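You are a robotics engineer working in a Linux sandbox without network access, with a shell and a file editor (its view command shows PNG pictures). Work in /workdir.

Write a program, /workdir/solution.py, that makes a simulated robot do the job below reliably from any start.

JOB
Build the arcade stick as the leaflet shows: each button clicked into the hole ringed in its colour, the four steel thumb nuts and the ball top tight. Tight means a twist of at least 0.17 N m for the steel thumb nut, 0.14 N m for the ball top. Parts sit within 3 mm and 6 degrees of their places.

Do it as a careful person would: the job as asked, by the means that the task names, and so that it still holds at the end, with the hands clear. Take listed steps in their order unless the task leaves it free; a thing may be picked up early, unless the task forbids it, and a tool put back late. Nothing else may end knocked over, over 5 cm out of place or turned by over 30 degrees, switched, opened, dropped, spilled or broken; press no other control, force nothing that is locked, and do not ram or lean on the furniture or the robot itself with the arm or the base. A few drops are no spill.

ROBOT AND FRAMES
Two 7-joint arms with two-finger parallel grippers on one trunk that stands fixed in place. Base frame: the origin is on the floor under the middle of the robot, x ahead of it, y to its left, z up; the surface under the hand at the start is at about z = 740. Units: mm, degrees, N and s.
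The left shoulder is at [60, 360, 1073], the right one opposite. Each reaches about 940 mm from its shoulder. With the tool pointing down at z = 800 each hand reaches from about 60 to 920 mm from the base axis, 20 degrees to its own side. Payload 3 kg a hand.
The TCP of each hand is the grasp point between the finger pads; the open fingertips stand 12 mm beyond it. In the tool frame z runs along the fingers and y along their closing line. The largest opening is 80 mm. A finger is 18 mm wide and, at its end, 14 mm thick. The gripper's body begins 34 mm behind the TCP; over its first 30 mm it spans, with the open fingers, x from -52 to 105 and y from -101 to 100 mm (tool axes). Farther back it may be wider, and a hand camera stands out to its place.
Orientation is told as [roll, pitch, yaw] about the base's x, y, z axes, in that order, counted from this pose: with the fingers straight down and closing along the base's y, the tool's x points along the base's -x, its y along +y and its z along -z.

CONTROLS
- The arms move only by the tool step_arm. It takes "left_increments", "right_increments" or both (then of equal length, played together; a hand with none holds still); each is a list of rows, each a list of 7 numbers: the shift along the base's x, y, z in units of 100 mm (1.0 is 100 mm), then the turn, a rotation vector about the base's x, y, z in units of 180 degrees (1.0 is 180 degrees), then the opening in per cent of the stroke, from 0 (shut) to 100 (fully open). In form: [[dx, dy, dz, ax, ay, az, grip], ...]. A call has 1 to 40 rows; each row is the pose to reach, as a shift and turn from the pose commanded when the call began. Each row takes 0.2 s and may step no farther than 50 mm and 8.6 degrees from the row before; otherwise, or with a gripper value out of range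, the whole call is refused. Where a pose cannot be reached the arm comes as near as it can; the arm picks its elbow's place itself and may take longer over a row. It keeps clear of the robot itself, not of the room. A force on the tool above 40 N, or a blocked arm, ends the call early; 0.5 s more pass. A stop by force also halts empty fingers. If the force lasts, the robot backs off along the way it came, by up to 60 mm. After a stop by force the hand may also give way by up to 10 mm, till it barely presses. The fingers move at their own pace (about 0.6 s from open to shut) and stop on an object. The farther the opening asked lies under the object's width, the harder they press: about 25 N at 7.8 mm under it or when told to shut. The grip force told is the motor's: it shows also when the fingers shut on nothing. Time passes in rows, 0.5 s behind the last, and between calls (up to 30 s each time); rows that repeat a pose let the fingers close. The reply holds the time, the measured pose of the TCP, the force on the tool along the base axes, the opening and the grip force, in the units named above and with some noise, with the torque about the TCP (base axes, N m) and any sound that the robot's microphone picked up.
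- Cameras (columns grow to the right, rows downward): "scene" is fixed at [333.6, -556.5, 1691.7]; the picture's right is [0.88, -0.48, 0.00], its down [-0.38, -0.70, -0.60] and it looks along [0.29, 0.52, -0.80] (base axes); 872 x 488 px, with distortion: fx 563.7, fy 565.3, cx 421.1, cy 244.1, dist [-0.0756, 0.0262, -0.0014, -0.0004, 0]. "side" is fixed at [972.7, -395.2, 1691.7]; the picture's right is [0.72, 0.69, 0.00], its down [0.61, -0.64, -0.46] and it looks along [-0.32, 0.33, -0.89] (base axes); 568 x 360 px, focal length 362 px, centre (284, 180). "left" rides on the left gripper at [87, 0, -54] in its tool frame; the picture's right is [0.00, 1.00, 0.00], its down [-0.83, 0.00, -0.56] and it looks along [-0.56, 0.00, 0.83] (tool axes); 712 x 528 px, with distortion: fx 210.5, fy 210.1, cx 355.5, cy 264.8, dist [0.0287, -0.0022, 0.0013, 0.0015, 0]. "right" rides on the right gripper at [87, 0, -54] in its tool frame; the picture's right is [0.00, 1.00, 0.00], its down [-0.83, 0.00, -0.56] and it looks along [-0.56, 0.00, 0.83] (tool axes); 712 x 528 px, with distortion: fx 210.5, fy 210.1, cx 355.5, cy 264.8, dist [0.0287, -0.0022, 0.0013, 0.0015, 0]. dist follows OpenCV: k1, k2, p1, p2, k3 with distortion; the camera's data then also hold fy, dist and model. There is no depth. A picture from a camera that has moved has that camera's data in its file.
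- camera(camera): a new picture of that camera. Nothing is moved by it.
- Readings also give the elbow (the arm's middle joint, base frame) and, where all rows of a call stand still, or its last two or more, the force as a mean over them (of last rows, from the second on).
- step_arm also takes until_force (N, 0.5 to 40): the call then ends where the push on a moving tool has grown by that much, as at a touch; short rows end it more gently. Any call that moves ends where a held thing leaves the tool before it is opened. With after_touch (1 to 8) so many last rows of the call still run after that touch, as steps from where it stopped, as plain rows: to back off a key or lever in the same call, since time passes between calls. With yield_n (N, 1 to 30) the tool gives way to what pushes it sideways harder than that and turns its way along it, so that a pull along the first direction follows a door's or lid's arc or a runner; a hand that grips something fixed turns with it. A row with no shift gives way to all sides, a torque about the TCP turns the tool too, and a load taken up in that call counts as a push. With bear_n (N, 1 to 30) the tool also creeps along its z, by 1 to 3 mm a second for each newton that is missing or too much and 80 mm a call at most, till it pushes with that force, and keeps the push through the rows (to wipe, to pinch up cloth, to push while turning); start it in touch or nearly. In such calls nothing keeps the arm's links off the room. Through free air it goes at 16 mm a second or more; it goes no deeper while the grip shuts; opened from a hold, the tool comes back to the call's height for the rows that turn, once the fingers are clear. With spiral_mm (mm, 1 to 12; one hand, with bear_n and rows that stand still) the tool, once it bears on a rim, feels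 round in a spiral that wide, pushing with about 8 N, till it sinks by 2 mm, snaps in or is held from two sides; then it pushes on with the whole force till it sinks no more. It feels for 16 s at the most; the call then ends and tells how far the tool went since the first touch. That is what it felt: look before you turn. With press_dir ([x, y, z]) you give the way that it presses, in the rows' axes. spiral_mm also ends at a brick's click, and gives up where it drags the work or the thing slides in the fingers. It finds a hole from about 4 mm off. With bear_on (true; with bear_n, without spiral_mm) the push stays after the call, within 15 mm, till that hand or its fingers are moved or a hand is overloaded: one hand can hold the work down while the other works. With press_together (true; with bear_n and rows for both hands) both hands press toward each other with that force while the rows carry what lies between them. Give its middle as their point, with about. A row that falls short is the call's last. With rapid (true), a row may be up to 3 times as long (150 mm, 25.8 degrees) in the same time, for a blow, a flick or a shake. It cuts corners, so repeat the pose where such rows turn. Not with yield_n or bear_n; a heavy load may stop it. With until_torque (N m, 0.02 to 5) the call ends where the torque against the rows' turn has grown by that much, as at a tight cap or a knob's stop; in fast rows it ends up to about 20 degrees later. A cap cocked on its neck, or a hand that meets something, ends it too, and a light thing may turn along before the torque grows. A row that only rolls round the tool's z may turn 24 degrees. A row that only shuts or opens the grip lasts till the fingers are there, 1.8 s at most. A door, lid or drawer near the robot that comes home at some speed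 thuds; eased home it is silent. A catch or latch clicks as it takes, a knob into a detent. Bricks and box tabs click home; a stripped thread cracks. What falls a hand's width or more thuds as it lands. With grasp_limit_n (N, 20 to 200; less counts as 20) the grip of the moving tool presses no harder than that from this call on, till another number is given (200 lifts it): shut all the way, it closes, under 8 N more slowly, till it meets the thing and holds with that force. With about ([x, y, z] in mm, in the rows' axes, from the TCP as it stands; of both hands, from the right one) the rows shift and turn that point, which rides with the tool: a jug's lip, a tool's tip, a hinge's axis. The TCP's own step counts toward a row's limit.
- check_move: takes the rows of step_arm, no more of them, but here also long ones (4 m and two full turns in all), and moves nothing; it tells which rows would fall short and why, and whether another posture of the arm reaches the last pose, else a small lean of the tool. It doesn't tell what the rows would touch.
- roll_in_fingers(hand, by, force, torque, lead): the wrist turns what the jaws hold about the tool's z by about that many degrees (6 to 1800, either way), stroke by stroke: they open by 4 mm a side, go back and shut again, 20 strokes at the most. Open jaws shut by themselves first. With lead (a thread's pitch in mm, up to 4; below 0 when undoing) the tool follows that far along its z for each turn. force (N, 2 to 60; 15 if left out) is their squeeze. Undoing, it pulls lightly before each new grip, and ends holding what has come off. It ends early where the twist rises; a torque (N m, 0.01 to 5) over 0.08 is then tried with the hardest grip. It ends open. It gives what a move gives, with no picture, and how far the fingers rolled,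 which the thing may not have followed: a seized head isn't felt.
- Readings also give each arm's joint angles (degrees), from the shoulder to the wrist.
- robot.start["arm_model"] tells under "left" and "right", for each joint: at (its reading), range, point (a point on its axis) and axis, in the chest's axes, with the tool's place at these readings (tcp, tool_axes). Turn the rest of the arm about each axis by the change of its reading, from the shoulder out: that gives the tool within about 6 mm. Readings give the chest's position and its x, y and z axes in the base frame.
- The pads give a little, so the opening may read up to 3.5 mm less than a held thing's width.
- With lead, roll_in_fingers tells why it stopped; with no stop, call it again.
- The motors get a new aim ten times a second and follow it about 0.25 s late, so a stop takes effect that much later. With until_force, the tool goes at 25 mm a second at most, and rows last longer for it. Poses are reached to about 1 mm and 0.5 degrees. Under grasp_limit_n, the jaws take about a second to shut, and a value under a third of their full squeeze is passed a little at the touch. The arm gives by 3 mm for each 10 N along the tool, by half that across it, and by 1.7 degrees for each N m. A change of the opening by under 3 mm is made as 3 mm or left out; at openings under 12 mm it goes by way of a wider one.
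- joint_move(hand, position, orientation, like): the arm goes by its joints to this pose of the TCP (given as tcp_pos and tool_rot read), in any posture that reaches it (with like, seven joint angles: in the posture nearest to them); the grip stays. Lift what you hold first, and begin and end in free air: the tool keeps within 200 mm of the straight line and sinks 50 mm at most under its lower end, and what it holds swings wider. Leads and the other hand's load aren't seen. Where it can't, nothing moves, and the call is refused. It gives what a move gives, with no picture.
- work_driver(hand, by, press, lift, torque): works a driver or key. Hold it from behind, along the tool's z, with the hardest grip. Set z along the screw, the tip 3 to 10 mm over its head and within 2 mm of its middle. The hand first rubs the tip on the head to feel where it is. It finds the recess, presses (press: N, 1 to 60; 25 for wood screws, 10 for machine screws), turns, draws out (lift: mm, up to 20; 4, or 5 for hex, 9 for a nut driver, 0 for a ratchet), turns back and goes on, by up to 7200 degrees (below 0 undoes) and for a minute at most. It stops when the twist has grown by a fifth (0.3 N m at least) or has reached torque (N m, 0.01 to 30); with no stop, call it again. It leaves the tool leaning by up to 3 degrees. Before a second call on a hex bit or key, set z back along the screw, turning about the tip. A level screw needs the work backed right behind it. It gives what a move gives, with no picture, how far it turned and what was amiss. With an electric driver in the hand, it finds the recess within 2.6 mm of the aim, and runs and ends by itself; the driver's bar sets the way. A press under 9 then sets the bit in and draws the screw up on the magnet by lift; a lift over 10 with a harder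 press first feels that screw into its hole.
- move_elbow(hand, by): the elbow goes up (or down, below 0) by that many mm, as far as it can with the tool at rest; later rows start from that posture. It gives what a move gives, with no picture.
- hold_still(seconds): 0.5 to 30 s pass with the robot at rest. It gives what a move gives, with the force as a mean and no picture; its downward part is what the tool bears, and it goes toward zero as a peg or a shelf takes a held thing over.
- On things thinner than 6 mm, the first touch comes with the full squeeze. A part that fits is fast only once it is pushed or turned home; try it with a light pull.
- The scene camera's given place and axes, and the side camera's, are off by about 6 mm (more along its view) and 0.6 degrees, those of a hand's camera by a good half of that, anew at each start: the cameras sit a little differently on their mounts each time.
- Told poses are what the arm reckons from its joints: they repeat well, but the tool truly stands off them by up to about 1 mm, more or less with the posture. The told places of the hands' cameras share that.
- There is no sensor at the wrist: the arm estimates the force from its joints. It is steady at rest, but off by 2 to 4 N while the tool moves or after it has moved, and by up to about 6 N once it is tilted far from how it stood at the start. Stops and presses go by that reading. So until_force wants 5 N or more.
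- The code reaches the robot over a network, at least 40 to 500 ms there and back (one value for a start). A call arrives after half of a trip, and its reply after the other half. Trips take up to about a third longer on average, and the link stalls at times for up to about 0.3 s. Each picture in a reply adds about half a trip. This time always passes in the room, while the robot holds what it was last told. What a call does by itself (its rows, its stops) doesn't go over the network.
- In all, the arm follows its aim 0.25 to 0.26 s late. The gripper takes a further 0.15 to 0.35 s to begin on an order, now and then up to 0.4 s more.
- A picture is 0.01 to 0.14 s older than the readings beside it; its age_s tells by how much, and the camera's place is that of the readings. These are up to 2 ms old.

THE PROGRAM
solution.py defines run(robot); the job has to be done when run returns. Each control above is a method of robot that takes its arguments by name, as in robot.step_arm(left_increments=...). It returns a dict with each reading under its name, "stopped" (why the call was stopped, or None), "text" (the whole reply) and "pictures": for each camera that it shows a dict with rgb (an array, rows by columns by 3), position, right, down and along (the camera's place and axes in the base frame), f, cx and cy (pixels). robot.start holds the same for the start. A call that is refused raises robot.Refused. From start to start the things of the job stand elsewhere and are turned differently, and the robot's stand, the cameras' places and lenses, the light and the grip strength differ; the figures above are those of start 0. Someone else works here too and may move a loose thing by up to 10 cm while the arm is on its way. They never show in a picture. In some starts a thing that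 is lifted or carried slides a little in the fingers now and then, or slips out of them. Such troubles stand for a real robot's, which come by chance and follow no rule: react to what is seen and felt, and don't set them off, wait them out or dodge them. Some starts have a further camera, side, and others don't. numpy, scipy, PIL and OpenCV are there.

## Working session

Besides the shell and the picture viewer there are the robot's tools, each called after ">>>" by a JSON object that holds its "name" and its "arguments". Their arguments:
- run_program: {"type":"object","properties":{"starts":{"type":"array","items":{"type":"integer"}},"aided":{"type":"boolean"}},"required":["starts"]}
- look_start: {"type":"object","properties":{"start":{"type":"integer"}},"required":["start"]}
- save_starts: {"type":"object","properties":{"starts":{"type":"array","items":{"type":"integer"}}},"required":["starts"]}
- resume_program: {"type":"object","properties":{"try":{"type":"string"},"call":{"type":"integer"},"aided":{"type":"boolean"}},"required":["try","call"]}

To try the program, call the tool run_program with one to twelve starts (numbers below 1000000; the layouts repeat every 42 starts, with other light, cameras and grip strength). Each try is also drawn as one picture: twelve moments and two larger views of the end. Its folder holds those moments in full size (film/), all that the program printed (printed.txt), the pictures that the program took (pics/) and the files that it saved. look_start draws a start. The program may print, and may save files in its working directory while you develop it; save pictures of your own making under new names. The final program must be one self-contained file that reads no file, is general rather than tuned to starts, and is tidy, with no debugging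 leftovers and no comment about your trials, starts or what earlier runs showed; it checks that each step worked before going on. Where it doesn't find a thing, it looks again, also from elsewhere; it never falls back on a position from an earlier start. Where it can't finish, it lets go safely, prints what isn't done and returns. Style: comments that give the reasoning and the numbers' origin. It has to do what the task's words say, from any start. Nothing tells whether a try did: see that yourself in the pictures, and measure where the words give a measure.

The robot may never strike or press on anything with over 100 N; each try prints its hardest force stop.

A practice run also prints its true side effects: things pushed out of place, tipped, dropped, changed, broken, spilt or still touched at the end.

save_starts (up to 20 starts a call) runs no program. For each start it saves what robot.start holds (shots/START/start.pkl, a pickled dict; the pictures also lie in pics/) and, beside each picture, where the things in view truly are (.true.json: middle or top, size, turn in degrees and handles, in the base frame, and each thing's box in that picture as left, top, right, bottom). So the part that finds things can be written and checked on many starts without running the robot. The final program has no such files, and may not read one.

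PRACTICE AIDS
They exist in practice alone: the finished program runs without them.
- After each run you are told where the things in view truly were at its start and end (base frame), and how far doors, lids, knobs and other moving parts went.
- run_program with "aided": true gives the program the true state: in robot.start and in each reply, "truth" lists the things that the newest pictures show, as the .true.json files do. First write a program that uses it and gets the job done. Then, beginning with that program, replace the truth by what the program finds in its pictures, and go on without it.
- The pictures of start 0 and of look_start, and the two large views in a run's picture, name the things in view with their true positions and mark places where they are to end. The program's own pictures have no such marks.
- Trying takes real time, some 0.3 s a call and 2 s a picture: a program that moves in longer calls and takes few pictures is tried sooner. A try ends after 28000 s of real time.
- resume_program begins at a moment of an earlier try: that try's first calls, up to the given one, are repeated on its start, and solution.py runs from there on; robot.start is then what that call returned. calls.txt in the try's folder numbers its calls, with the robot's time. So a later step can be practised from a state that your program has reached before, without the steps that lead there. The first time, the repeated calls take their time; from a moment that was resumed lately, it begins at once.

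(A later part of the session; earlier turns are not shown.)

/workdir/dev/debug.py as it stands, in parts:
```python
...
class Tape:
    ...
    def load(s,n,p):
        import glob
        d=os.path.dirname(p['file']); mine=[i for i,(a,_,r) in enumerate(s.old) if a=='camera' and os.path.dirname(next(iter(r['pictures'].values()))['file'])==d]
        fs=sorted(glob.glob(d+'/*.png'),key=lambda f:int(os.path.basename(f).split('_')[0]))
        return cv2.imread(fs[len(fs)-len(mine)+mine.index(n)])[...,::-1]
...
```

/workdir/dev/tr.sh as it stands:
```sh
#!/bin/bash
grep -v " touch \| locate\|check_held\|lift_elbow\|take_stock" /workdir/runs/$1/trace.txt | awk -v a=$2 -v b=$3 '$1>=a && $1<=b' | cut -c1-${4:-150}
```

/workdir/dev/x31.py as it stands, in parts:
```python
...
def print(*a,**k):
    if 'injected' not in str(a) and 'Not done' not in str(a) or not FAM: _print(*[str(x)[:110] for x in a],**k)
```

>>> {"name": "run_program", "arguments": {"starts": [105,106,107,108,109,110,111,112]}}

```text
start 105: the program ran to its end; ended at 1578 s after 831 calls; force stops 0; side effects: none; picture: runs/075_start105/film.png
truly, at the start (base frame, mm): lever unit middle [726.0, 163.0, 780.0], turned -81.0 degrees; encoder board middle [762.0, 36.0, 761.0], turned -95.0 degrees; shaft sleeve middle [731.0, -234.0, 757.0], turned 122.0 degrees; dust washer middle [752.0, -75.0, 757.0], turned -95.0 degrees; control panel middle [553.0, 311.0, 768.0], turned -8.0 degrees; steel thumb nut middle [734.0, -423.0, 746.0], turned 30.0 degrees; steel thumb nut middle [480.0, 98.0, 746.0], turned 168.0 degrees; steel thumb nut middle [656.0, -256.0, 746.0], turned -76.0 degrees; steel thumb nut middle [708.0, -299.0, 746.0], turned -32.0 degrees; red arcade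 button middle [578.0, -431.0, 755.0], turned -111.0 degrees; yellow arcade button middle [642.0, -341.0, 755.0], turned 70.0 degrees; blue arcade button middle [458.0, -212.0, 755.0], turned -154.0 degrees; white arcade button middle [710.0, -182.0, 755.0], turned 149.0 degrees; blue arcade button middle [613.0, -195.0, 755.0], turned -53.0 degrees; white arcade button middle [788.0, -388.0, 755.0], turned 100.0 degrees; red arcade button middle [409.0, -119.0, 755.0], turned -164.0 degrees
truly, at the end (base frame, mm): lever unit middle [588.0, 74.0, 786.0], turned -88.0 degrees; encoder board middle [587.0, -47.0, 760.0], turned -90.0 degrees; shaft sleeve middle [587.0, 74.0, 801.0], turned 148.0 degrees; dust washer middle [587.0, 74.0, 791.0], turned -45.0 degrees; control panel middle [591.0, -2.0, 788.0], turned -90.0 degrees; steel thumb nut middle [658.0, 110.0, 796.0], turned -168.0 degrees; steel thumb nut middle [659.0, -114.0, 796.0], turned -161.0 degrees; steel thumb nut middle [525.0, -114.0, 796.0], turned 104.0 degrees; steel thumb nut middle [524.0, 110.0, 796.0], turned 129.0 degrees; red arcade button middle [599.0, 16.0, 784.0], turned -81.0 degrees; yellow arcade button middle [611.0, -22.0, 784.0], turned 130.0 degrees; blue arcade button middle [561.0, 16.0, 784.0], turned 161.0 degrees; white arcade button middle [606.0, -98.0, 784.0], turned 163.0 degrees; blue arcade button middle [611.0, -60.0, 784.0], turned -52.0 degrees; white arcade button middle [573.0, -22.0, 784.0], turned -154.0 degrees; red arcade button middle [573.0, -60.0, 784.0], turned -164.0 degrees
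thumb nut: the thumb nut has slipped out of the fingers
Not sure: a thumb nut is screwed down, but its twist could not be felt.
The arcade stick is built.
calls 832 real 1292 cpu 90

start 106: the program ran to its end; ended at 1604 s after 723 calls; force stops 0; side effects: none; picture: runs/075_start106/film.png
truly, at the start (base frame, mm): lever unit middle [724.0, 138.0, 780.0], turned 13.0 degrees; encoder board middle [750.0, -37.0, 761.0], turned -88.0 degrees; shaft sleeve middle [630.0, 176.0, 757.0], turned -129.0 degrees; dust washer middle [755.0, -148.0, 757.0], turned -88.0 degrees; control panel middle [661.0, 288.0, 768.0], turned 0.0 degrees; steel thumb nut middle [364.0, -219.0, 746.0], turned 142.0 degrees; steel thumb nut middle [517.0, -234.0, 746.0], turned -70.0 degrees; steel thumb nut middle [881.0, -343.0, 746.0], turned 44.0 degrees; steel thumb nut middle [507.0, -311.0, 746.0], turned -55.0 degrees; red arcade button middle [390.0, -133.0, 755.0], turned 105.0 degrees; yellow arcade button middle [468.0, -99.0, 755.0], turned -16.0 degrees; blue arcade button middle [806.0, -321.0, 755.0], turned -173.0 degrees; white arcade button middle [708.0, -419.0, 755.0], turned -104.0 degrees; blue arcade button middle [593.0, -218.0, 755.0], turned 48.0 degrees; white arcade button middle [455.0, 42.0, 755.0], turned -143.0 degrees; red arcade button middle [519.0, -382.0, 755.0], turned 173.0 degrees
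truly, at the end (base frame, mm): lever unit middle [590.0, 75.0, 786.0], turned 1.0 degrees; encoder board middle [590.0, -45.0, 760.0], turned -89.0 degrees; shaft sleeve middle [590.0, 75.0, 801.0], turned -103.0 degrees; dust washer middle [590.0, 75.0, 791.0], turned -137.0 degrees; control panel middle [594.0, 0.0, 788.0], turned -89.0 degrees; steel thumb nut middle [526.0, 111.0, 796.0], turned -60.0 degrees; steel thumb nut middle [660.0, 112.0, 796.0], turned 35.0 degrees; steel thumb nut middle [662.0, -112.0, 796.0], turned -95.0 degrees; steel thumb nut middle [528.0, -113.0, 796.0], turned 67.0 degrees; red arcade button middle [577.0, -59.0, 784.0], turned 77.0 degrees; yellow arcade button middle [614.0, -20.0, 784.0], turned -106.0 degrees; blue arcade button middle [615.0, -58.0, 784.0], turned -128.0 degrees; white arcade button middle [576.0, -21.0, 784.0], turned 2.0 degrees; blue arcade button middle [564.0, 17.0, 784.0], turned -12.0 degrees; white arcade button middle [609.0, -96.0, 784.0], turned -52.0 degrees; red arcade button middle [602.0, 18.0, 784.0], turned -172.0 degrees
The arcade stick is built.
calls 724 real 1207 cpu 48

start 107: the program ran to its end; ended at 1456 s after 719 calls; force stops 1, the hardest at 40 N; side effects: none; picture: runs/075_start107/film.png
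truly, at the start (base frame, mm): lever unit middle [735.0, 173.0, 780.0], turned -87.0 degrees; encoder board middle [740.0, 47.0, 761.0], turned -92.0 degrees; shaft sleeve middle [729.0, 240.0, 757.0], turned 139.0 degrees; dust washer middle [736.0, -64.0, 757.0], turned -92.0 degrees; control panel middle [542.0, 293.0, 768.0], turned -4.0 degrees; steel thumb nut middle [573.0, -305.0, 746.0], turned 152.0 degrees; steel thumb nut middle [753.0, -146.0, 746.0], turned 177.0 degrees; steel thumb nut middle [407.0, 28.0, 746.0], turned -40.0 degrees; steel thumb nut middle [641.0, -137.0, 746.0], turned 155.0 degrees; red arcade button middle [478.0, -114.0, 755.0], turned 168.0 degrees; yellow arcade button middle [622.0, -190.0, 755.0], turned 0.0 degrees; blue arcade button middle [545.0, -181.0, 755.0], turned -166.0 degrees; white arcade button middle [693.0, -357.0, 755.0], turned 32.0 degrees; blue arcade button middle [510.0, -314.0, 755.0], turned 161.0 degrees; white arcade button middle [755.0, -200.0, 755.0], turned 6.0 degrees; red arcade button middle [471.0, -243.0, 755.0], turned 82.0 degrees
truly, at the end (base frame, mm): lever unit middle [589.0, 124.0, 786.0], turned -89.0 degrees; encoder board middle [587.0, 3.0, 760.0], turned -90.0 degrees; shaft sleeve middle [589.0, 124.0, 801.0], turned 69.0 degrees; dust washer middle [588.0, 123.0, 791.0], turned 31.0 degrees; control panel middle [593.0, 47.0, 788.0], turned -90.0 degrees; steel thumb nut middle [525.0, -64.0, 796.0], turned -58.0 degrees; steel thumb nut middle [659.0, -64.0, 796.0], turned -130.0 degrees; steel thumb nut middle [525.0, 160.0, 796.0], turned 31.0 degrees; steel thumb nut middle [659.0, 160.0, 796.0], turned -76.0 degrees; red arcade button middle [575.0, -11.0,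 784.0], turned -147.0 degrees; yellow arcade button middle [613.0, 27.0, 784.0], turned 45.0 degrees; blue arcade button middle [563.0, 65.0, 784.0], turned 148.0 degrees; white arcade button middle [575.0, 27.0, 784.0], turned 137.0 degrees; blue arcade button middle [613.0, -11.0, 784.0], turned -153.0 degrees; white arcade button middle [607.0, -49.0, 784.0], turned 67.0 degrees; red arcade button middle [601.0, 65.0, 784.0], turned 81.0 degrees
The arcade stick is built.
calls 720 real 1196 cpu 50

start 108: the program ran to its end; ended at 3585 s after 1596 calls; force stops 0; side effects: none; picture: runs/075_start108/film.png
truly, at the start (base frame, mm): lever unit middle [751.0, 203.0, 780.0], turned -105.0 degrees; encoder board middle [733.0, 61.0, 759.0], turned 3.0 degrees; shaft sleeve middle [812.0, -287.0, 757.0], turned -105.0 degrees; dust washer middle [739.0, -62.0, 757.0], turned -87.0 degrees; control panel middle [635.0, 353.0, 768.0], turned -7.0 degrees; steel thumb nut middle [744.0, -333.0, 746.0], turned 84.0 degrees; steel thumb nut middle [780.0, -128.0, 746.0], turned 62.0 degrees; steel thumb nut middle [424.0, -78.0, 746.0], turned 158.0 degrees; steel thumb nut middle [655.0, -191.0, 746.0], turned -92.0 degrees; red arcade button middle [560.0, -151.0, 755.0], turned 93.0 degrees; yellow arcade button middle [498.0, -335.0, 755.0], turned 110.0 degrees; blue arcade button middle [587.0, -377.0, 755.0], turned 154.0 degrees; white arcade button middle [319.0, -166.0, 755.0], turned -119.0 degrees; blue arcade button middle [419.0, -197.0, 755.0], turned 40.0 degrees; white arcade button middle [714.0, -169.0, 755.0], turned 135.0 degrees; red arcade button middle [610.0, -157.0, 755.0], turned -90.0 degrees
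truly, at the end (base frame, mm): lever unit middle [590.0, 126.0, 786.0], turned -91.0 degrees; encoder board middle [589.0, 6.0, 760.0], turned -91.0 degrees; shaft sleeve middle [812.0, -287.0, 757.0], turned -105.0 degrees; dust washer middle [739.0, -62.0, 757.0], turned -87.0 degrees; control panel middle [594.0, 50.0, 788.0], turned -90.0 degrees; steel thumb nut middle [661.0, 162.0, 796.0], turned -134.0 degrees; steel thumb nut middle [579.0, -45.0, 752.0], turned -142.0 degrees; steel thumb nut middle [527.0, 162.0, 796.0], turned -143.0 degrees; steel thumb nut middle [526.0, -62.0, 796.0], turned 93.0 degrees; red arcade button middle [560.0, -151.0, 755.0], turned 93.0 degrees; yellow arcade button middle [498.0, -335.0, 755.0], turned 110.0 degrees; blue arcade button middle [587.0, -377.0, 755.0], turned 154.0 degrees; white arcade button middle [319.0, -166.0, 755.0], turned -119.0 degrees; blue arcade button middle [419.0, -197.0, 755.0], turned 40.0 degrees; white arcade button middle [366.0, 140.0, 755.0], turned -104.0 degrees; red arcade button middle [364.0, 21.0, 755.0], turned -90.0 degrees
thumb nut: the thumb nut has come off its thread
thumb nut: the thumb nut has come off its thread
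thumb nut: the right arm was stopped on its way: out of reach
thumb nut: the right arm was stopped on its way: out of reach
thumb nut: the left arm was stopped on its way: out of reach
thumb nut: the thumb nut can't be got into a good grip
thumb nut: the thumb nut can't be got into a good grip
thumb nut: there is no way to grasp the thumb nut
Stopped: the thumb nut could not be set in.
Not done, still to be set in: 2 x red button, 2 x yellow button, 2 x blue button, 2 x white button, 2 x black button, 1 x ball top, 1 x thumb nut, 1 x sleeve, 1 x washer.
calls 1597 real 3499 cpu 1860

start 109: the program ran to its end; ended at 1666 s after 793 calls; force stops 0; side effects: none; picture: runs/075_start109/film.png
truly, at the start (base frame, mm): lever unit middle [733.0, 105.0, 780.0], turned -83.0 degrees; encoder board middle [736.0, -7.0, 761.0], turned -89.0 degrees; shaft sleeve middle [792.0, 104.0, 757.0], turned -38.0 degrees; dust washer middle [738.0, -118.0, 757.0], turned -89.0 degrees; control panel middle [563.0, 267.0, 768.0], turned -13.0 degrees; steel thumb nut middle [740.0, -390.0, 746.0], turned -31.0 degrees; steel thumb nut middle [445.0, -33.0, 746.0], turned -67.0 degrees; steel thumb nut middle [620.0, -441.0, 746.0], turned 132.0 degrees; steel thumb nut middle [546.0, -434.0, 746.0], turned -25.0 degrees; red arcade button middle [563.0, -323.0, 755.0], turned -79.0 degrees; yellow arcade button middle [741.0, -200.0, 755.0], turned -74.0 degrees; blue arcade button middle [733.0, -295.0, 755.0], turned 179.0 degrees; white arcade button middle [910.0, -321.0, 755.0], turned -30.0 degrees; blue arcade button middle [536.0, -241.0, 755.0], turned -78.0 degrees; white arcade button middle [670.0, -308.0, 755.0], turned -48.0 degrees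; red arcade button middle [514.0, -186.0, 755.0], turned 87.0 degrees
truly, at the end (base frame, mm): lever unit middle [589.0, 77.0, 786.0], turned -89.0 degrees; encoder board middle [587.0, -44.0, 760.0], turned -90.0 degrees; shaft sleeve middle [589.0, 77.0, 801.0], turned -108.0 degrees; dust washer middle [589.0, 77.0, 791.0], turned -137.0 degrees; control panel middle [592.0, 1.0, 788.0], turned -90.0 degrees; steel thumb nut middle [525.0, -111.0, 796.0], turned 103.0 degrees; steel thumb nut middle [526.0, 113.0, 796.0], turned -24.0 degrees; steel thumb nut middle [660.0, 112.0, 796.0], turned -54.0 degrees; steel thumb nut middle [659.0, -112.0, 796.0], turned 108.0 degrees; red arcade button middle [600.0, 19.0, 784.0], turned -64.0 degrees; yellow arcade button middle [568.0, -95.0, 784.0], turned -44.0 degrees; blue arcade button middle [562.0, 19.0, 784.0], turned 149.0 degrees; white arcade button middle [606.0, -95.0, 784.0], turned 74.0 degrees; blue arcade button middle [612.0, -57.0, 784.0], turned -63.0 degrees; white arcade button middle [574.0, -19.0, 784.0], turned 56.0 degrees; red arcade button middle [574.0, -57.0, 784.0], turned 87.0 degrees
sleeve: the sleeve has shifted in the fingers
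The arcade stick is built.
calls 794 real 1266 cpu 49

start 110: the program ran to its end; ended at 1402 s after 697 calls; force stops 0; side effects: none; picture: runs/075_start110/film.png
truly, at the start (base frame, mm): lever unit middle [740.0, 105.0, 780.0], turned -82.0 degrees; encoder board middle [753.0, -11.0, 761.0], turned -86.0 degrees; shaft sleeve middle [765.0, 193.0, 757.0], turned -89.0 degrees; dust washer middle [761.0, -122.0, 757.0], turned -86.0 degrees; control panel middle [588.0, 276.0, 768.0], turned -9.0 degrees; steel thumb nut middle [736.0, -259.0, 746.0], turned -136.0 degrees; steel thumb nut middle [604.0, -167.0, 746.0], turned 32.0 degrees; steel thumb nut middle [862.0, -294.0, 746.0], turned -175.0 degrees; steel thumb nut middle [782.0, -316.0, 746.0], turned -177.0 degrees; red arcade button middle [632.0, -244.0, 755.0], turned -41.0 degrees; yellow arcade button middle [579.0, -398.0, 755.0], turned -94.0 degrees; blue arcade button middle [447.0, -370.0, 755.0], turned 15.0 degrees; white arcade button middle [527.0, -177.0, 755.0], turned 146.0 degrees; blue arcade button middle [567.0, -247.0, 755.0], turned -91.0 degrees; white arcade button middle [429.0, -55.0, 755.0], turned -59.0 degrees; red arcade button middle [632.0, -336.0, 755.0], turned -67.0 degrees
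truly, at the end (base frame, mm): lever unit middle [592.0, 72.0, 786.0], turned -90.0 degrees; encoder board middle [590.0, -49.0, 760.0], turned -90.0 degrees; shaft sleeve middle [592.0, 72.0, 801.0], turned -155.0 degrees; dust washer middle [592.0, 72.0, 791.0], turned 34.0 degrees; control panel middle [595.0, -4.0, 788.0], turned -90.0 degrees; steel thumb nut middle [528.0, 109.0, 796.0], turned 25.0 degrees; steel thumb nut middle [528.0, -115.0, 796.0], turned 138.0 degrees; steel thumb nut middle [662.0, -116.0, 796.0], turned -6.0 degrees; steel thumb nut middle [662.0, 108.0, 796.0], turned -22.0 degrees; red arcade button middle [576.0, -62.0, 784.0], turned -56.0 degrees; yellow arcade button middle [614.0, -24.0, 784.0], turned -35.0 degrees; blue arcade button middle [565.0, 14.0, 784.0], turned -15.0 degrees; white arcade button middle [608.0, -100.0, 784.0], turned 176.0 degrees; blue arcade button middle [614.0, -62.0, 784.0], turned -46.0 degrees; white arcade button middle [576.0, -24.0, 784.0], turned 61.0 degrees; red arcade button middle [603.0, 14.0, 784.0], turned -52.0 degrees
The arcade stick is built.
calls 698 real 1123 cpu 49

start 111: the program ran to its end; ended at 1725 s after 806 calls; force stops 0; side effects: none; picture: runs/075_start111/film.png
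truly, at the start (base frame, mm): lever unit middle [751.0, 107.0, 780.0], turned 136.0 degrees; encoder board middle [757.0, -194.0, 746.0], turned -68.0 degrees; shaft sleeve middle [756.0, -383.0, 757.0], turned 79.0 degrees; dust washer middle [734.0, -121.0, 757.0], turned -88.0 degrees; control panel middle [566.0, 305.0, 768.0], turned 14.0 degrees; steel thumb nut middle [581.0, -409.0, 746.0], turned -3.0 degrees; steel thumb nut middle [661.0, -241.0, 746.0], turned 62.0 degrees; steel thumb nut middle [883.0, -325.0, 746.0], turned -17.0 degrees; steel thumb nut middle [752.0, -304.0, 746.0], turned -125.0 degrees; red arcade button middle [518.0, -409.0, 755.0], turned 127.0 degrees; yellow arcade button middle [446.0, 31.0, 755.0], turned -168.0 degrees; blue arcade button middle [637.0, -416.0, 755.0], turned 49.0 degrees; white arcade button middle [411.0, -117.0, 755.0], turned 19.0 degrees; blue arcade button middle [442.0, -50.0, 755.0], turned 12.0 degrees; white arcade button middle [678.0, -303.0, 755.0], turned -154.0 degrees; red arcade button middle [628.0, -177.0, 755.0], turned -141.0 degrees
truly, at the end (base frame, mm): lever unit middle [589.0, 74.0, 786.0], turned 89.0 degrees; encoder board middle [586.0, -47.0, 760.0], turned -91.0 degrees; shaft sleeve middle [589.0, 74.0, 801.0], turned 106.0 degrees; dust washer middle [589.0, 74.0, 791.0], turned -135.0 degrees; control panel middle [590.0, -3.0, 788.0], turned -91.0 degrees; steel thumb nut middle [522.0, -113.0, 796.0], turned 157.0 degrees; steel thumb nut middle [527.0, 111.0, 796.0], turned -165.0 degrees; steel thumb nut middle [656.0, -116.0, 796.0], turned 179.0 degrees; steel thumb nut middle [661.0, 108.0, 796.0], turned 12.0 degrees; red arcade button middle [599.0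, 15.0, 784.0], turned 140.0 degrees; yellow arcade button middle [564.0, -98.0, 784.0], turned 70.0 degrees; blue arcade button middle [561.0, 16.0, 784.0], turned 19.0 degrees; white arcade button middle [602.0, -99.0, 784.0], turned 77.0 degrees; blue arcade button middle [609.0, -61.0, 784.0], turned 86.0 degrees; white arcade button middle [572.0, -22.0, 784.0], turned -51.0 degrees; red arcade button middle [571.0, -60.0, 784.0], turned 172.0 degrees
The arcade stick is built.
calls 807 real 1284 cpu 49

start 112: the program ran to its end; ended at 1377 s after 692 calls; force stops 1, the hardest at 40 N; side effects: none; picture: runs/075_start112/film.png
truly, at the start (base frame, mm): lever unit middle [757.0, 216.0, 780.0], turned -96.0 degrees; encoder board middle [742.0, 134.0, 761.0], turned -2.0 degrees; shaft sleeve middle [882.0, -191.0, 757.0], turned 64.0 degrees; dust washer middle [754.0, 2.0, 757.0], turned -82.0 degrees; control panel middle [624.0, 411.0, 768.0], turned -4.0 degrees; steel thumb nut middle [656.0, -73.0, 746.0], turned 153.0 degrees; steel thumb nut middle [877.0, -240.0, 746.0], turned 19.0 degrees; steel thumb nut middle [594.0, -194.0, 746.0], turned -74.0 degrees; steel thumb nut middle [610.0, -89.0, 746.0], turned 14.0 degrees; red arcade button middle [475.0, -223.0, 755.0], turned 67.0 degrees; yellow arcade button middle [390.0, -43.0, 755.0], turned 20.0 degrees; blue arcade button middle [722.0, -253.0, 755.0], turned -77.0 degrees; white arcade button middle [655.0, -297.0, 755.0], turned 159.0 degrees; blue arcade button middle [409.0, 78.0, 755.0], turned 54.0 degrees; white arcade button middle [730.0, -107.0, 755.0], turned -57.0 degrees; red arcade button middle [660.0, -221.0, 755.0], turned 156.0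 degrees
truly, at the end (base frame, mm): lever unit middle [592.0, 178.0, 786.0], turned -92.0 degrees; shaft sleeve middle [381.0, 172.0, 757.0], turned 94.0 degrees; dust washer middle [754.0, 2.0, 757.0], turned -82.0 degrees; control panel middle [594.0, 102.0, 788.0], turned -92.0 degrees; steel thumb nut middle [664.0, 212.0, 796.0], turned -78.0 degrees; steel thumb nut middle [657.0, -12.0, 796.0], turned -111.0 degrees; steel thumb nut middle [530.0, 216.0, 796.0], turned -27.0 degrees; steel thumb nut middle [523.0, -8.0, 796.0], turned 117.0 degrees; red arcade button middle [602.0, 120.0, 784.0], turned 110.0 degrees; yellow arcade button middle [613.0, 81.0, 784.0], turned 93.0 degrees; blue arcade button middle [612.0, 44.0, 784.0], turned -49.0 degrees; white arcade button middle [575.0, 83.0, 784.0], turned -99.0 degrees; blue arcade button middle [564.0, 121.0, 784.0], turned 112.0 degrees; white arcade button middle [604.0, 6.0, 784.0], turned -74.0 degrees; red arcade button middle [574.0, 45.0, 784.0], turned 139.0 degrees; yellow arcade button middle [566.0, 7.0, 784.0], turned -30.0 degrees
sleeve: the right arm was stopped on its way: out of reach
sleeve: the right arm was stopped on its way: out of reach
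sleeve: the right arm was stopped on its way: out of reach
sleeve: the right arm was stopped on its way: out of reach
sleeve: the right arm was stopped on its way: out of reach
sleeve: the right arm was stopped on its way: out of reach
Stopped: the sleeve could not be set in.
While withdrawing: the right arm was stopped on its way: out of reach
While withdrawing: the right arm was stopped on its way: out of reach
Not done, still to be set in: 1 x ball top, 1 x sleeve, 1 x washer.
calls 693 real 1094 cpu 49
```

```bash
cd /workdir/dev; n=$(grep -n "come off" ../runs/075_start108/trace.txt | head -1 | cut -d: -f2 | cut -d' ' -f1); ./tr.sh 075_start108 $((n-32)) $((n+140)) 210
```

```text
264 610s STOP roll_in_fingers the twist at the wrist rose to the torque asked for
264 610s feels_twist True ['fingers rolled: 21.0', 'strokes: 2']
264 610s screw ok
267 613s mount ok
268 613s best_grasp thumb nut mounting=True right cost 1.6 w21.3 at (656.2,-190.7,753.8) y150.0 t0.0 to (527.9,-61.9,803.1) y59.8 t0.0
271 617s follow (655.9,-191.2,740.4) y-0.0 t0.0 0.95 True
273 620s follow (655.8,-191.2,740.3) y0.0 t0.0 0.75 True
278 627s fit_held [-1.05  0.02 12.63] [ -0.35  -0.02 150.05] 0.79 w21.8 f29.3
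278 627s pick ok
287 642s start_thread [0.77 1.1  7.99] F[-0.1  1.  10.3] []
290 651s screw TROUBLE the thumb nut has come off its thread
290 651s mount TROUBLE the thumb nut has come off its thread
301 676s recover done
301 676s best_grasp thumb nut mounting=True none
301 676s best_grasp thumb nut mounting=False none
304 711s best_grasp thumb nut mounting=False left cost 14.5 w22.9 at (722.6,-175.9,761.8) y-20.1 t32.6 to (361.0,-2.8,759.6) y-147.2 t50.2
306 727s best_grasp red button mounting=False right cost 1.7 w32.1 at (610.5,-157.4,766.5) y35.4 t0.5 to (365.6,-0.0,765.8) y95.4 t0.5
308 732s follow (610.3,-158.1,740.0) y-0.0 t0.0 0.98 True
310 735s follow (610.2,-158.0,739.8) y-0.0 t0.0 0.78 True
315 742s pick ok
321 756s put_down ok
321 756s best_grasp thumb nut mounting=True none
321 756s best_grasp thumb nut mounting=False none
324 785s best_grasp thumb nut mounting=False left cost 14.5 w22.9 at (722.6,-175.9,761.8) y-20.1 t32.6 to (363.0,135.2,759.6) y-117.2 t50.2
326 797s best_grasp white button mounting=False right cost 1.5 w32.2 at (714.8,-169.2,766.7) y-30.0 t0.3 to (365.6,139.6,765.6) y90.0 t0.3
328 802s follow (715.1,-169.0,740.2) y0.0 t0.0 0.95 True
330 805s follow (715.1,-169.0,739.6) y-0.0 t0.0 0.69 True
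335 812s pick ok
341 828s put_down ok
341 828s best_grasp thumb nut mounting=True none
345 846s best_grasp thumb nut mounting=False left cost 14.8 w22.9 at (723.6,-175.9,761.8) y-23.7 t34.2 to (442.8,-44.3,758.9) y-113.1 t45.9
347 851s follow (734.6,-183.7,758.2) y48.7 t63.5 0.00 False
347 851s pick ok
350 858s best_grasp thumb nut mounting=True right cost 2.6 w21.3 at (780.8,-128.2,753.6) y-0.0 t0.0 to (528.4,-62.1,802.5) y119.9 t0.0
352 864s follow (780.8,-127.6,740.4) y-0.0 t0.0 0.79 True
354 867s follow (780.8,-127.6,740.3) y0.0 t0.0 0.71 True
358 872s fit_held [-0.39  0.07 13.19] [ 0.1   0.21 -0.23] 0.76 w21.4 f29.0
358 872s pick ok
367 891s start_thread [0.46 0.39 8.55] F[-1.2 -1.5 12.8] []
370 900s screw TROUBLE the thumb nut has come off its thread
370 900s mount TROUBLE the thumb nut has come off its thread
380 924s recover done
381 924s best_grasp thumb nut mounting=True right cost 3.7 w21.3 at (356.9,162.8,762.0) y120.5 t28.1 to (528.2,-61.9,802.4) y59.8 t0.0
384 949s follow (358.0,156.7,750.3) y-179.5 t28.1 0.02 False
384 949s pick ok
384 949s best_grasp thumb nut mounting=True none
384 949s best_grasp thumb nut mounting=False none
385 949s best_grasp thumb nut mounting=False right cost 8.8 w21.2 at (545.8,-31.9,807.1) y68.3 t16.2 to (443.0,-38.5,756.0) y150.1 t45.0
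386 949s best_grasp ball top mounting=False right cost 1.1 w32.7 at (641.9,-270.1,758.1) y-25.3 t0.2 to (445.4,-40.0,758.4) y4.7 t0.2
389 992s follow (641.6,-270.1,739.8) y-0.0 t0.0 0.98 True
391 994s follow (641.6,-270.1,739.6) y-0.0 t0.0 0.98 True
396 1002s pick ok
402 1017s put_down ok
402 1017s best_grasp thumb nut mounting=True none
403 1017s best_grasp thumb nut mounting=False right cost 13.0 w22.1 at (546.1,-32.5,808.3) y74.5 t19.0 to (442.0,62.2,756.6) y153.0 t45.2
406 1038s follow (549.8,-21.8,801.3) y-21.7 t88.6 0.00 False
406 1038s pick ok
430 1068s search done
430 1068s best_grasp thumb nut mounting=True none
```

```bash
cd /workdir/dev; ./tr.sh 075_start112 655 700 330; tail -22 ../runs/075_start112/calls.txt | cut -c1-200
```

```text
658 1302s mount ok
661 1309s best_grasp sleeve mounting=True right cost 8.7 w12.8 at (882.1,-192.5,771.7) y45.0 t20.0 to (592.0,175.6,815.5) y73.0 t20.0
663 1315s follow (883.5,-190.9,740.0) y0.0 t0.0 0.81 True
665 1317s follow (883.5,-190.7,739.9) y-0.0 t0.0 0.79 True
669 1324s fit_held [ 8.65  0.05 30.17] [ 7.42 18.57 44.51] 0.73 w12.0 f40.9
669 1324s pick ok
672 1334s mount TROUBLE the right arm was stopped on its way: out of reach
675 1340s put_down TROUBLE the right arm was stopped on its way: out of reach
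675 1340s recover TROUBLE the right arm was stopped on its way: out of reach
678 1347s put_down TROUBLE the right arm was stopped on its way: out of reach
678 1347s recover TROUBLE the right arm was stopped on its way: out of reach
681 1353s put_down TROUBLE the right arm was stopped on its way: out of reach
681 1353s recover TROUBLE the right arm was stopped on its way: out of reach
684 1359s put_down TROUBLE the right arm was stopped on its way: out of reach
684 1359s recover TROUBLE the right arm was stopped on its way: out of reach
687 1365s put_down TROUBLE the right arm was stopped on its way: out of reach
687 1365s recover TROUBLE the right arm was stopped on its way: out of reach
690 1371s put_down TROUBLE the right arm was stopped on its way: out of reach
671 1326.8 s move_elbow
672 1333.5 s step_arm
673 1337.2 s step_arm
674 1338.2 s move_elbow
675 1340.5 s step_arm
676 1344.2 s step_arm
677 1345.2 s move_elbow
678 1346.7 s step_arm
679 1350.3 s step_arm
680 1351.4 s move_elbow
681 1352.9 s step_arm
682 1356.6 s step_arm
683 1357.6 s move_elbow
684 1359.1 s step_arm
685 1362.7 s step_arm
686 1363.7 s move_elbow
687 1365.2 s step_arm
688 1368.9 s step_arm
689 1369.9 s move_elbow
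690 1371.3 s step_arm
691 1372.3 s move_elbow
692 1377.2 s step_arm
```

```bash
cd /workdir/dev; grep -h start_thread ../runs/075_start*/trace.txt | cut -c1-70 | awk '{printf "%s | ", $0; if (NR%2==0) print ""}'; awk '$1>=268 && $1<=301' ../runs/075_start108/trace.txt | cut -c1-200; awk '$1>=358 && $1<=380' ../runs/075_start108/trace.txt | cut -c1-200; grep -n "start_thread" traces.py
```

```text
141 232s start_thread [-0.19 -0.03  6.45] F[-2.1 -2.1  8.2] [] | 212 413s start_thread [-0.26 -0.2   5.94] F[-1.1 -0.9  5.8] [] | 
278 600s start_thread [0.34 0.56 6.08] F[-3.4  3.2  6.1] [] | 346 777s start_thread [ 0.14 -0.09  4.93] F[-0.9 -2.4  5.9] [] | 
796 1465s start_thread [0.23 1.65 6.68] F[-0.7  0.1  5.2] [] | 142 284s start_thread [ 0.01 -0.53  6.65] F[-1.   0.2  7.4] [] | 
193 430s start_thread [0.24 0.   6.23] F[-1.6 -0.5  4.8] [] | 243 571s start_thread [-0.09 -0.7   6.75] F[-5.2 -3.5  8.2] [] | 
308 752s start_thread [-0.5  -0.36  6.13] F[ 0.2 -2.2  6.5] [] | 688 1477s start_thread [-0.47  0.37  6.92] F[ 0.1 -1.7  7. ] [] | 
137 239s start_thread [-0.46 -0.59  6.53] F[-2.7  1.8  8.7] [] | 185 368s start_thread [ 0.44 -0.24  6.14] F[-2.9  0.8  7.1] [] | 
234 502s start_thread [-0.61  0.63  6.29] F[0.  0.7 7. ] [] | 283 637s start_thread [-0.01 -0.22  5.55] F[ 1.  -2.5  5.8] [] | 
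685 1336s start_thread [0.05 0.47 6.6 ] F[2.5 2.3 5.4] [] | 139 240s start_thread [-0.1   0.45  6.74] F[-1.9  1.7  7.9] [] | 
224 481s start_thread [-0.64  0.13  6.01] F[-5.5 -1.7  6.4] [] | 287 642s start_thread [0.77 1.1  7.99] F[-0.1  1.  10.3] [] | 
367 891s start_thread [0.46 0.39 8.55] F[-1.2 -1.5 12.8] [] | 509 1283s start_thread [ 0.18 -0.17  6.67] F[-3.   4.2  6.7] [] | 
140 255s start_thread [-0.24  0.1   6.9 ] F[-3.1  2.8  6.1] [] | 204 431s start_thread [0.49 0.09 6.04] F[-2.4 -3.   4.3] [] | 
268 604s start_thread [-0.52 -0.34  5.85] F[-4.4 -3.5  4.6] [] | 332 777s start_thread [-0.18 -0.6   5.27] F[-2.1 -1.7  2.5] [] | 
759 1550s start_thread [0.28 0.43 7.28] F[ 0.5 -0.8  3.6] [] | 142 254s start_thread [-0.21  1.    6.25] F[-4.2 -4.1  6. ] [] | 
189 381s start_thread [-0.11  0.08  5.56] F[-0.4 -3.2  3.5] [] | 237 506s start_thread [-0.56  0.02  6.52] F[-1.8 -3.6  7.8] [] | 
300 669s start_thread [-0.11  0.49  6.24] F[-3.7 -2.6  4.2] [] | 663 1282s start_thread [0.33 0.64 6.89] F[-1.6 -2.6  4.8] [] | 
160 293s start_thread [ 0.26 -0.78  5.89] F[-4.9 -3.4  4.9] [] | 226 473s start_thread [-0.12  0.02  6.28] F[-3.2 -1.   5.6] [] | 
289 649s start_thread [-0.43 -0.28  6.18] F[-3.6 -2.3  5.8] [] | 369 862s start_thread [ 0.42 -0.72  6.05] F[-0.9 -2.9  5.1] [] | 
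772 1610s start_thread [ 0.47 -0.28  6.88] F[-1.  -1.9  6. ] [] | 146 262s start_thread [0.15 0.82 7.36] F[-0.1 -2.1  8.1] [] | 
200 419s start_thread [-0.24  0.1   6.05] F[-4.2  2.4  4.9] [] | 248 546s start_thread [ 0.06 -0.06  5.64] F[-1.9 -0.5  4.5] [] | 
343 760s start_thread [ 0.06 -0.2   5.93] F[-2.1  0.8  3.8] [] | 268 613s best_grasp thumb nut mounting=True right cost 1.6 w21.3 at (656.2,-190.7,753.8) y150.0 t0.0 to (527.9,-61.9,803.1) y59.8 t0.0
271 617s follow (655.9,-191.2,740.4) y-0.0 t0.0 0.95 True
273 620s follow (655.8,-191.2,740.3) y0.0 t0.0 0.75 True
276 625s touch left -0.3 (655.4,-190.8,753.2) y150.0 t0.1 F[-0.5  0.4  2.8]  
278 627s fit_held [-1.05  0.02 12.63] [ -0.35  -0.02 150.05] 0.79 w21.8 f29.3
278 627s pick ok
281 632s check_held [-1.05  0.02 12.86] [ -0.35  -0.02 150.05] 0.73 w21.8
281 632s locate (595.6,49.8,739.3) y-90.1 t0.0
283 635s check_held [-1.07  0.02 12.8 ] [ -0.35  -0.02 150.05] 0.75 w21.8
287 642s start_thread [0.77 1.1  7.99] F[-0.1  1.  10.3] []
290 651s screw TROUBLE the thumb nut has come off its thread
290 651s mount TROUBLE the thumb nut has come off its thread
293 658s lift_elbow [  -3.   21.   36.  126.  -19.   38. -182.]
301 676s take_stock ball t 642,-270 0.99; yellow 498,-335 0.87; red bu 611,-157 0.82; blue b 420,-197 0.80; red bu 560,-151 0.79; yellow 764,-279 0.74; blue b 588,-377 0.71; washer 740,-63 0.71; white
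301 676s recover done
301 676s best_grasp thumb nut mounting=True none
301 676s best_grasp thumb nut mounting=False none
358 872s fit_held [-0.39  0.07 13.19] [ 0.1   0.21 -0.23] 0.76 w21.4 f29.0
358 872s pick ok
361 881s check_held [-0.39  0.07 13.39] [ 0.1   0.21 -0.23] 0.67 w21.4
361 881s locate (595.5,49.9,739.2) y-90.2 t0.0
362 882s lift_elbow [  -6.   17.   33.  142.  -22.   26. -182.]
364 885s check_held [-0.39  0.06 13.41] [ 0.1   0.21 -0.23] 0.74 w21.4
367 891s start_thread [0.46 0.39 8.55] F[-1.2 -1.5 12.8] []
370 900s screw TROUBLE the thumb nut has come off its thread
370 900s mount TROUBLE the thumb nut has come off its thread
380 924s take_stock ball t 642,-270 0.99; yellow 498,-335 0.87; blue b 420,-197 0.80; red bu 560,-151 0.79; yellow 764,-279 0.74; blue b 588,-377 0.71; washer 740,-63 0.71; black  481,-186 0.66; white
380 924s recover done
21:trace(Job,'start_thread',lambda r,s,a,seat,home:f'{(a.told()-home)[:3,3]} F{a.read("contact_force")} '+str([x[-22:] for x in a.reply['text'].split('\n') if 'first touch' in x]))
```

```bash
cd /workdir/dev; python3 - <<'E'
import pickle
L=pickle.load(open('../runs/075_start112/log.pkl','rb'))
for i in (661,669,670,671,672,673,674,675,677,678):
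    n,k,r=L[i]; print(i,n,r.get('right_tcp_pos'),r.get('right_tool_rot'),r.get('right_joint angles'),r.get('right_elbow')); t=r['text']; j=t.find('out of reach'); print('   ',t[max(0,j-200):j+400] if j>0 else t[:150] if n!='step_arm' else '')
E
```

```text
661 check_move None None None None
    every row is in reach
669 camera None None None None
    taken
670 step_arm [881.9, -192.5, 796.1] [-0.2, -19.4, 44.9] [162.6, -94.3, -102.0, 45.0, -78.1, 60.0, -19.7] [384.2, -377.0, 1032.0]
    
671 move_elbow [882.0, -192.3, 796.4] [-0.2, -19.5, 45.0] [163.1, -91.8, -107.3, 45.4, -72.4, 57.9, -20.1] [384.1, -375.8, 1038.0]
    ]
right_moment: [0.08, 0.39, 0.06]
right_grip_width: 12.0
right_finger_force: 40.6
right_joint angles: [163.1, -91.8, -107.3, 45.4, -72.4, 57.9, -20.1]
right_elbow: [384.1, -375.8, 1038.0]
right hand out of reach, approached as far as the arm can: row 1
chest position: [-0.2, 0.1, 1073.1]
chest axes: [[1.0, 0.0, 0.0], [0.0, 1.0, 0.0], [0.0, 0.0, 1.0]]
stops so far: 1, the hardest at 40 N
672 step_arm [486.0, 159.6, 815.8] [-0.6, -18.8, 68.8] [163.7, -98.8, -95.2, 105.6, -107.6, 70.2, 22.8] [382.0, -368.0, 1017.2]
    
right_moment: [0.22, 0.25, -0.02]
right_grip_width: 12.0
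right_finger_force: 40.7
right_joint angles: [163.7, -98.8, -95.2, 105.6, -107.6, 70.2, 22.8]
right_elbow: [382.0, -368.0, 1017.2]
right hand out of reach, approached as far as the arm can: row 30 (row 30: joint 1, 2 at its end (1 is at the shoulder); short by 10.0 mm and 0.0 degrees)
right joints allow a turn about the tool's z of: [90.0, -230.0]
chest position: [-0.2, 0.1, 1073.1]
chest axes: [[1.0, 0.0, 0.0], [0.0, 1.0, 0.0], [0.0, 0.0, 1.0]]
stops so far: 1, the hardest at 40 N
673 step_arm [486.7, 159.9, 890.5] [-0.6, -18.8, 68.7] [163.8, -87.1, -93.2, 106.9, -96.1, 69.0, 23.6] [386.0, -369.0, 1085.0]
    
674 move_elbow [486.6, 160.0, 890.4] [-0.6, -18.8, 68.7] [163.8, -87.1, -93.2, 106.9, -96.1, 68.9, 23.7] [386.0, -368.9, 1083.9]
    .7]
right_moment: [0.03, 0.3, -0.1]
right_grip_width: 12.0
right_finger_force: 40.9
right_joint angles: [163.8, -87.1, -93.2, 106.9, -96.1, 68.9, 23.7]
right_elbow: [386.0, -368.9, 1083.9]
right hand out of reach, approached as far as the arm can: row 1
chest position: [-0.2, 0.1, 1073.1]
chest axes: [[1.0, 0.0, 0.0], [0.0, 1.0, 0.0], [0.0, 0.0, 1.0]]
stops so far: 1, the hardest at 40 N
675 step_arm [404.6, 170.3, 816.9] [0.0, -19.6, 72.6] [163.6, -98.5, -96.6, 114.7, -109.6, 70.1, 28.3] [381.9, -368.7, 1016.8]
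    ]
right_moment: [0.29, 0.29, 0.14]
right_grip_width: 12.0
right_finger_force: 40.7
right_joint angles: [163.6, -98.5, -96.6, 114.7, -109.6, 70.1, 28.3]
right_elbow: [381.9, -368.7, 1016.8]
right hand out of reach, approached as far as the arm can: row 8 (row 8: joint 1, 2 at its end (1 is at the shoulder); short by 21.0 mm and 1.0 degrees)
right joints allow a turn about the tool's z of: [90.0, -230.0]
chest position: [-0.2, 0.1, 1073.1]
chest axes: [[1.0, 0.0, 0.0], [0.0, 1.0, 0.0], [0.0, 0.0, 1.0]]
stops so far: 1, the hardest at 40 N
677 move_elbow [404.4, 170.0, 890.4] [0.0, -19.6, 72.5] [163.6, -89.3, -92.0, 116.2, -99.7, 70.6, 29.0] [386.0, -370.0, 1073.8]
    4]
right_moment: [0.07, 0.51, 0.03]
right_grip_width: 12.0
right_finger_force: 41.1
right_joint angles: [163.6, -89.3, -92.0, 116.2, -99.7, 70.6, 29.0]
right_elbow: [386.0, -370.0, 1073.8]
right hand out of reach, approached as far as the arm can: row 1
chest position: [-0.2, 0.1, 1073.1]
chest axes: [[1.0, 0.0, 0.0], [0.0, 1.0, 0.0], [0.0, 0.0, 1.0]]
stops so far: 1, the hardest at 40 N
678 step_arm [394.5, 170.7, 816.4] [0.0, -19.4, 73.1] [163.7, -98.7, -96.6, 115.7, -110.0, 70.7, 28.7] [380.9, -369.0, 1015.8]
    2]
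right_moment: [0.2, 0.32, 0.17]
right_grip_width: 12.0
right_finger_force: 40.8
right_joint angles: [163.7, -98.7, -96.6, 115.7, -110.0, 70.7, 28.7]
right_elbow: [380.9, -369.0, 1015.8]
right hand out of reach, approached as far as the arm can: row 4 (row 4: joint 1, 2 at its end (1 is at the shoulder); short by 11.0 mm and 1.0 degrees)
right joints allow a turn about the tool's z of: [90.0, -230.0]
chest position: [-0.3, 0.1, 1073.1]
chest axes: [[1.0, 0.0, 0.0001], [0.0, 1.0, 0.0], [-0.0001, 0.0, 1.0]]
stops so far: 1, the hardest at 40 N
```

```bash
cd /workdir/dev; cat > jh.py <<'E'
import pickle,sys
L=pickle.load(open(f'../runs/{sys.argv[1]}/log.pkl','rb')); h=sys.argv[4] if len(sys.argv)>4 else 'right'
for i in range(int(sys.argv[2]),int(sys.argv[3])):
    n,k,r=L[i]
    if n=='check_move': print(i,r['text'][:200])
    elif r.get(h+'_tcp_pos'): print(i,n[:4],[round(x) for x in r[h+'_tcp_pos']],[round(x) for x in r[h+'_tool_rot']],[round(x) for x in r[h+'_joint angles']],round(r[h+'_elbow'][2]),'OOR' if 'out of reach' in r['text'] else '')
E
python3 jh.py 075_start112 645 672; python3 - <<'E'
import pickle,glob,numpy as np
for f in sorted(glob.glob('/workdir/runs/075_*/log.pkl')):
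    L=pickle.load(open(f,'rb')); w=[(i,h) for i,(n,k,r) in enumerate(L) for h in ('left','right') if r.get(h+'_joint angles') and max(abs(r[h+'_joint angles'][0]),abs(r[h+'_joint angles'][2]))>100]
    print(f[14:26],len(w),[x for k,x in enumerate(w) if k==0 or x[0]-w[k-1][0]>4],[i for i,x in enumerate(L) if x[0]=='joint_move'])
print({k:[(j['range']) for j in v['joints']] if isinstance(v,dict) and 'joints' in v else v for k,v in L[0][2]['arm_model'].items()})
E
```

```text
645 step [330, -560, 1080] [0, 0, 0] [16, -55, -44, 151, -36, 78, -4] 1303 
646 step [330, -560, 1080] [0, 0, 0] [16, -55, -44, 151, -36, 78, -4] 1303 
647 step [330, -560, 1080] [0, 0, 0] [16, -55, -44, 151, -36, 78, -4] 1303 
648 step [330, -560, 1080] [0, 0, 0] [16, -55, -44, 151, -36, 78, -4] 1303 
649 step [330, -560, 1080] [0, 0, 0] [16, -55, -44, 151, -36, 78, -4] 1303 
650 step [330, -560, 1080] [0, 0, 0] [16, -55, -44, 151, -36, 78, -4] 1303 
651 step [330, -560, 1080] [0, 0, 0] [16, -55, -44, 151, -36, 78, -4] 1303 
652 step [330, -560, 1080] [0, 0, 0] [16, -55, -44, 151, -36, 78, -4] 1303 
653 step [330, -560, 1080] [0, 0, 0] [16, -55, -44, 151, -36, 78, -4] 1303 
654 step [330, -560, 1080] [0, 0, 0] [16, -55, -44, 151, -36, 78, -4] 1303 
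655 step [330, -560, 1080] [0, 0, 0] [16, -55, -44, 151, -36, 78, -4] 1303 
656 step [330, -560, 1080] [0, 0, 0] [16, -55, -44, 151, -36, 78, -4] 1303 
657 step [330, -560, 1080] [0, 0, 0] [16, -55, -44, 151, -36, 78, -4] 1303 
659 step [330, -560, 1080] [0, 0, 0] [16, -55, -44, 151, -36, 78, -4] 1303 
660 step [330, -560, 1080] [0, 0, 0] [16, -55, -44, 151, -36, 78, -4] 1303 
661 every row is in reach
662 step [883, -191, 849] [0, -20, 45] [164, -79, -122, 51, -53, 55, -21] 1088 
664 step [875, -199, 796] [0, -20, 45] [163, -83, -124, 52, -55, 50, -21] 1066 
666 step [875, -199, 796] [0, -20, 45] [163, -83, -124, 52, -55, 50, -21] 1066 
667 step [881, -192, 771] [0, -20, 45] [164, -98, -98, 42, -83, 60, -21] 1016 
668 step [881, -192, 771] [0, -20, 45] [164, -98, -98, 42, -83, 60, -21] 1015 
670 step [882, -192, 796] [0, -19, 45] [163, -94, -102, 45, -78, 60, -20] 1032 
671 move [882, -192, 796] [0, -20, 45] [163, -92, -107, 45, -72, 58, -20] 1038 OOR
075_start105 0 [] []
075_start106 0 [] []
075_start107 0 [] []
075_start108 16 [(449, 'left'), (476, 'left'), (637, 'right'), (765, 'left'), (914, 'left'), (973, 'left'), (1230, 'left')] []
075_start109 0 [] []
075_start110 0 [] []
075_start111 0 [] []
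075_start112 28 [(662, 'right')] []
{'left': {'at': [9.25, -4.84, 4.77, 131.37, 0.49, 53.44, 13.71], 'range': [[-164.0, 164.0], [-99.0, 99.0], [-164.0, 164.0], [6.0, 174.0], [-164.0, 164.0], [-33.0, 179.0], [-209.0, 119.0]], 'point': [[60.0, 360.0, 0.0], [60.0, 360.0, 0.0], [33.7, 364.3, 314.9], [113.4, 344.3, 321.8], [460.7, 258.9, 159.5], [460.7, 258.9, 159.5], [546.2, 238.1, 52.5]], 'axis': [[0.0, 0.0, -1.0], [0.1608, 0.987, 0.0], [0.0833, -0.0136, -0.9964], [0.242, 0.9703, 0.007], [-0.7806, 0.1904, 0.5954], [0.237, 0.9715, 0.0001], [-0.0003, 0.0, 1.0]], 'slides': [False, False, False, False, False, False, False], 'tcp': [546.3, 238.1, -47.5], 'tool_axes': [[-1.0, 0.0, -0.0003], [0.0, 1.0, 0.0], [0.0003, 0.0, -1.0]]}, 'right': {'at': [21.1, -4.89, 5.02, 128.21, 0.5, 56.61, 25.77], 'range': [[-164.0, 164.0], [-99.0, 99.0], [-164.0, 164.0], [6.0, 174.0], [-164.0, 164.0], [-33.0, 179.0], [-209.0, 119.0]], 'point': [[60.0, -360.0, 0.0], [60.0, -360.0, 0.0], [34.9, -369.7, 314.8], [108.6, -333.5, 321.9], [437.9, -173.3, 179.8], [437.9, -173.3, 179.8], [517.2, -135.0, 72.8]], 'axis': [[0.0, 0.0, 1.0], [-0.36, 0.933, 0.0], [-0.0796, -0.0307, 0.9964], [-0.44, 0.898, -0.0075], [0.752, 0.3639, -0.5495], [-0.4357, 0.9001, -0.0001], [0.0009, 0.0003, -1.0]], 'slides': [False, False, False, False, False, False, False], 'tcp': [517.3, -134.9, -27.2], 'tool_axes': [[-1.0, -0.0009, -0.0009], [-0.0009, 1.0, 0.0003], [0.0009, 0.0003, -1.0]]}}
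```

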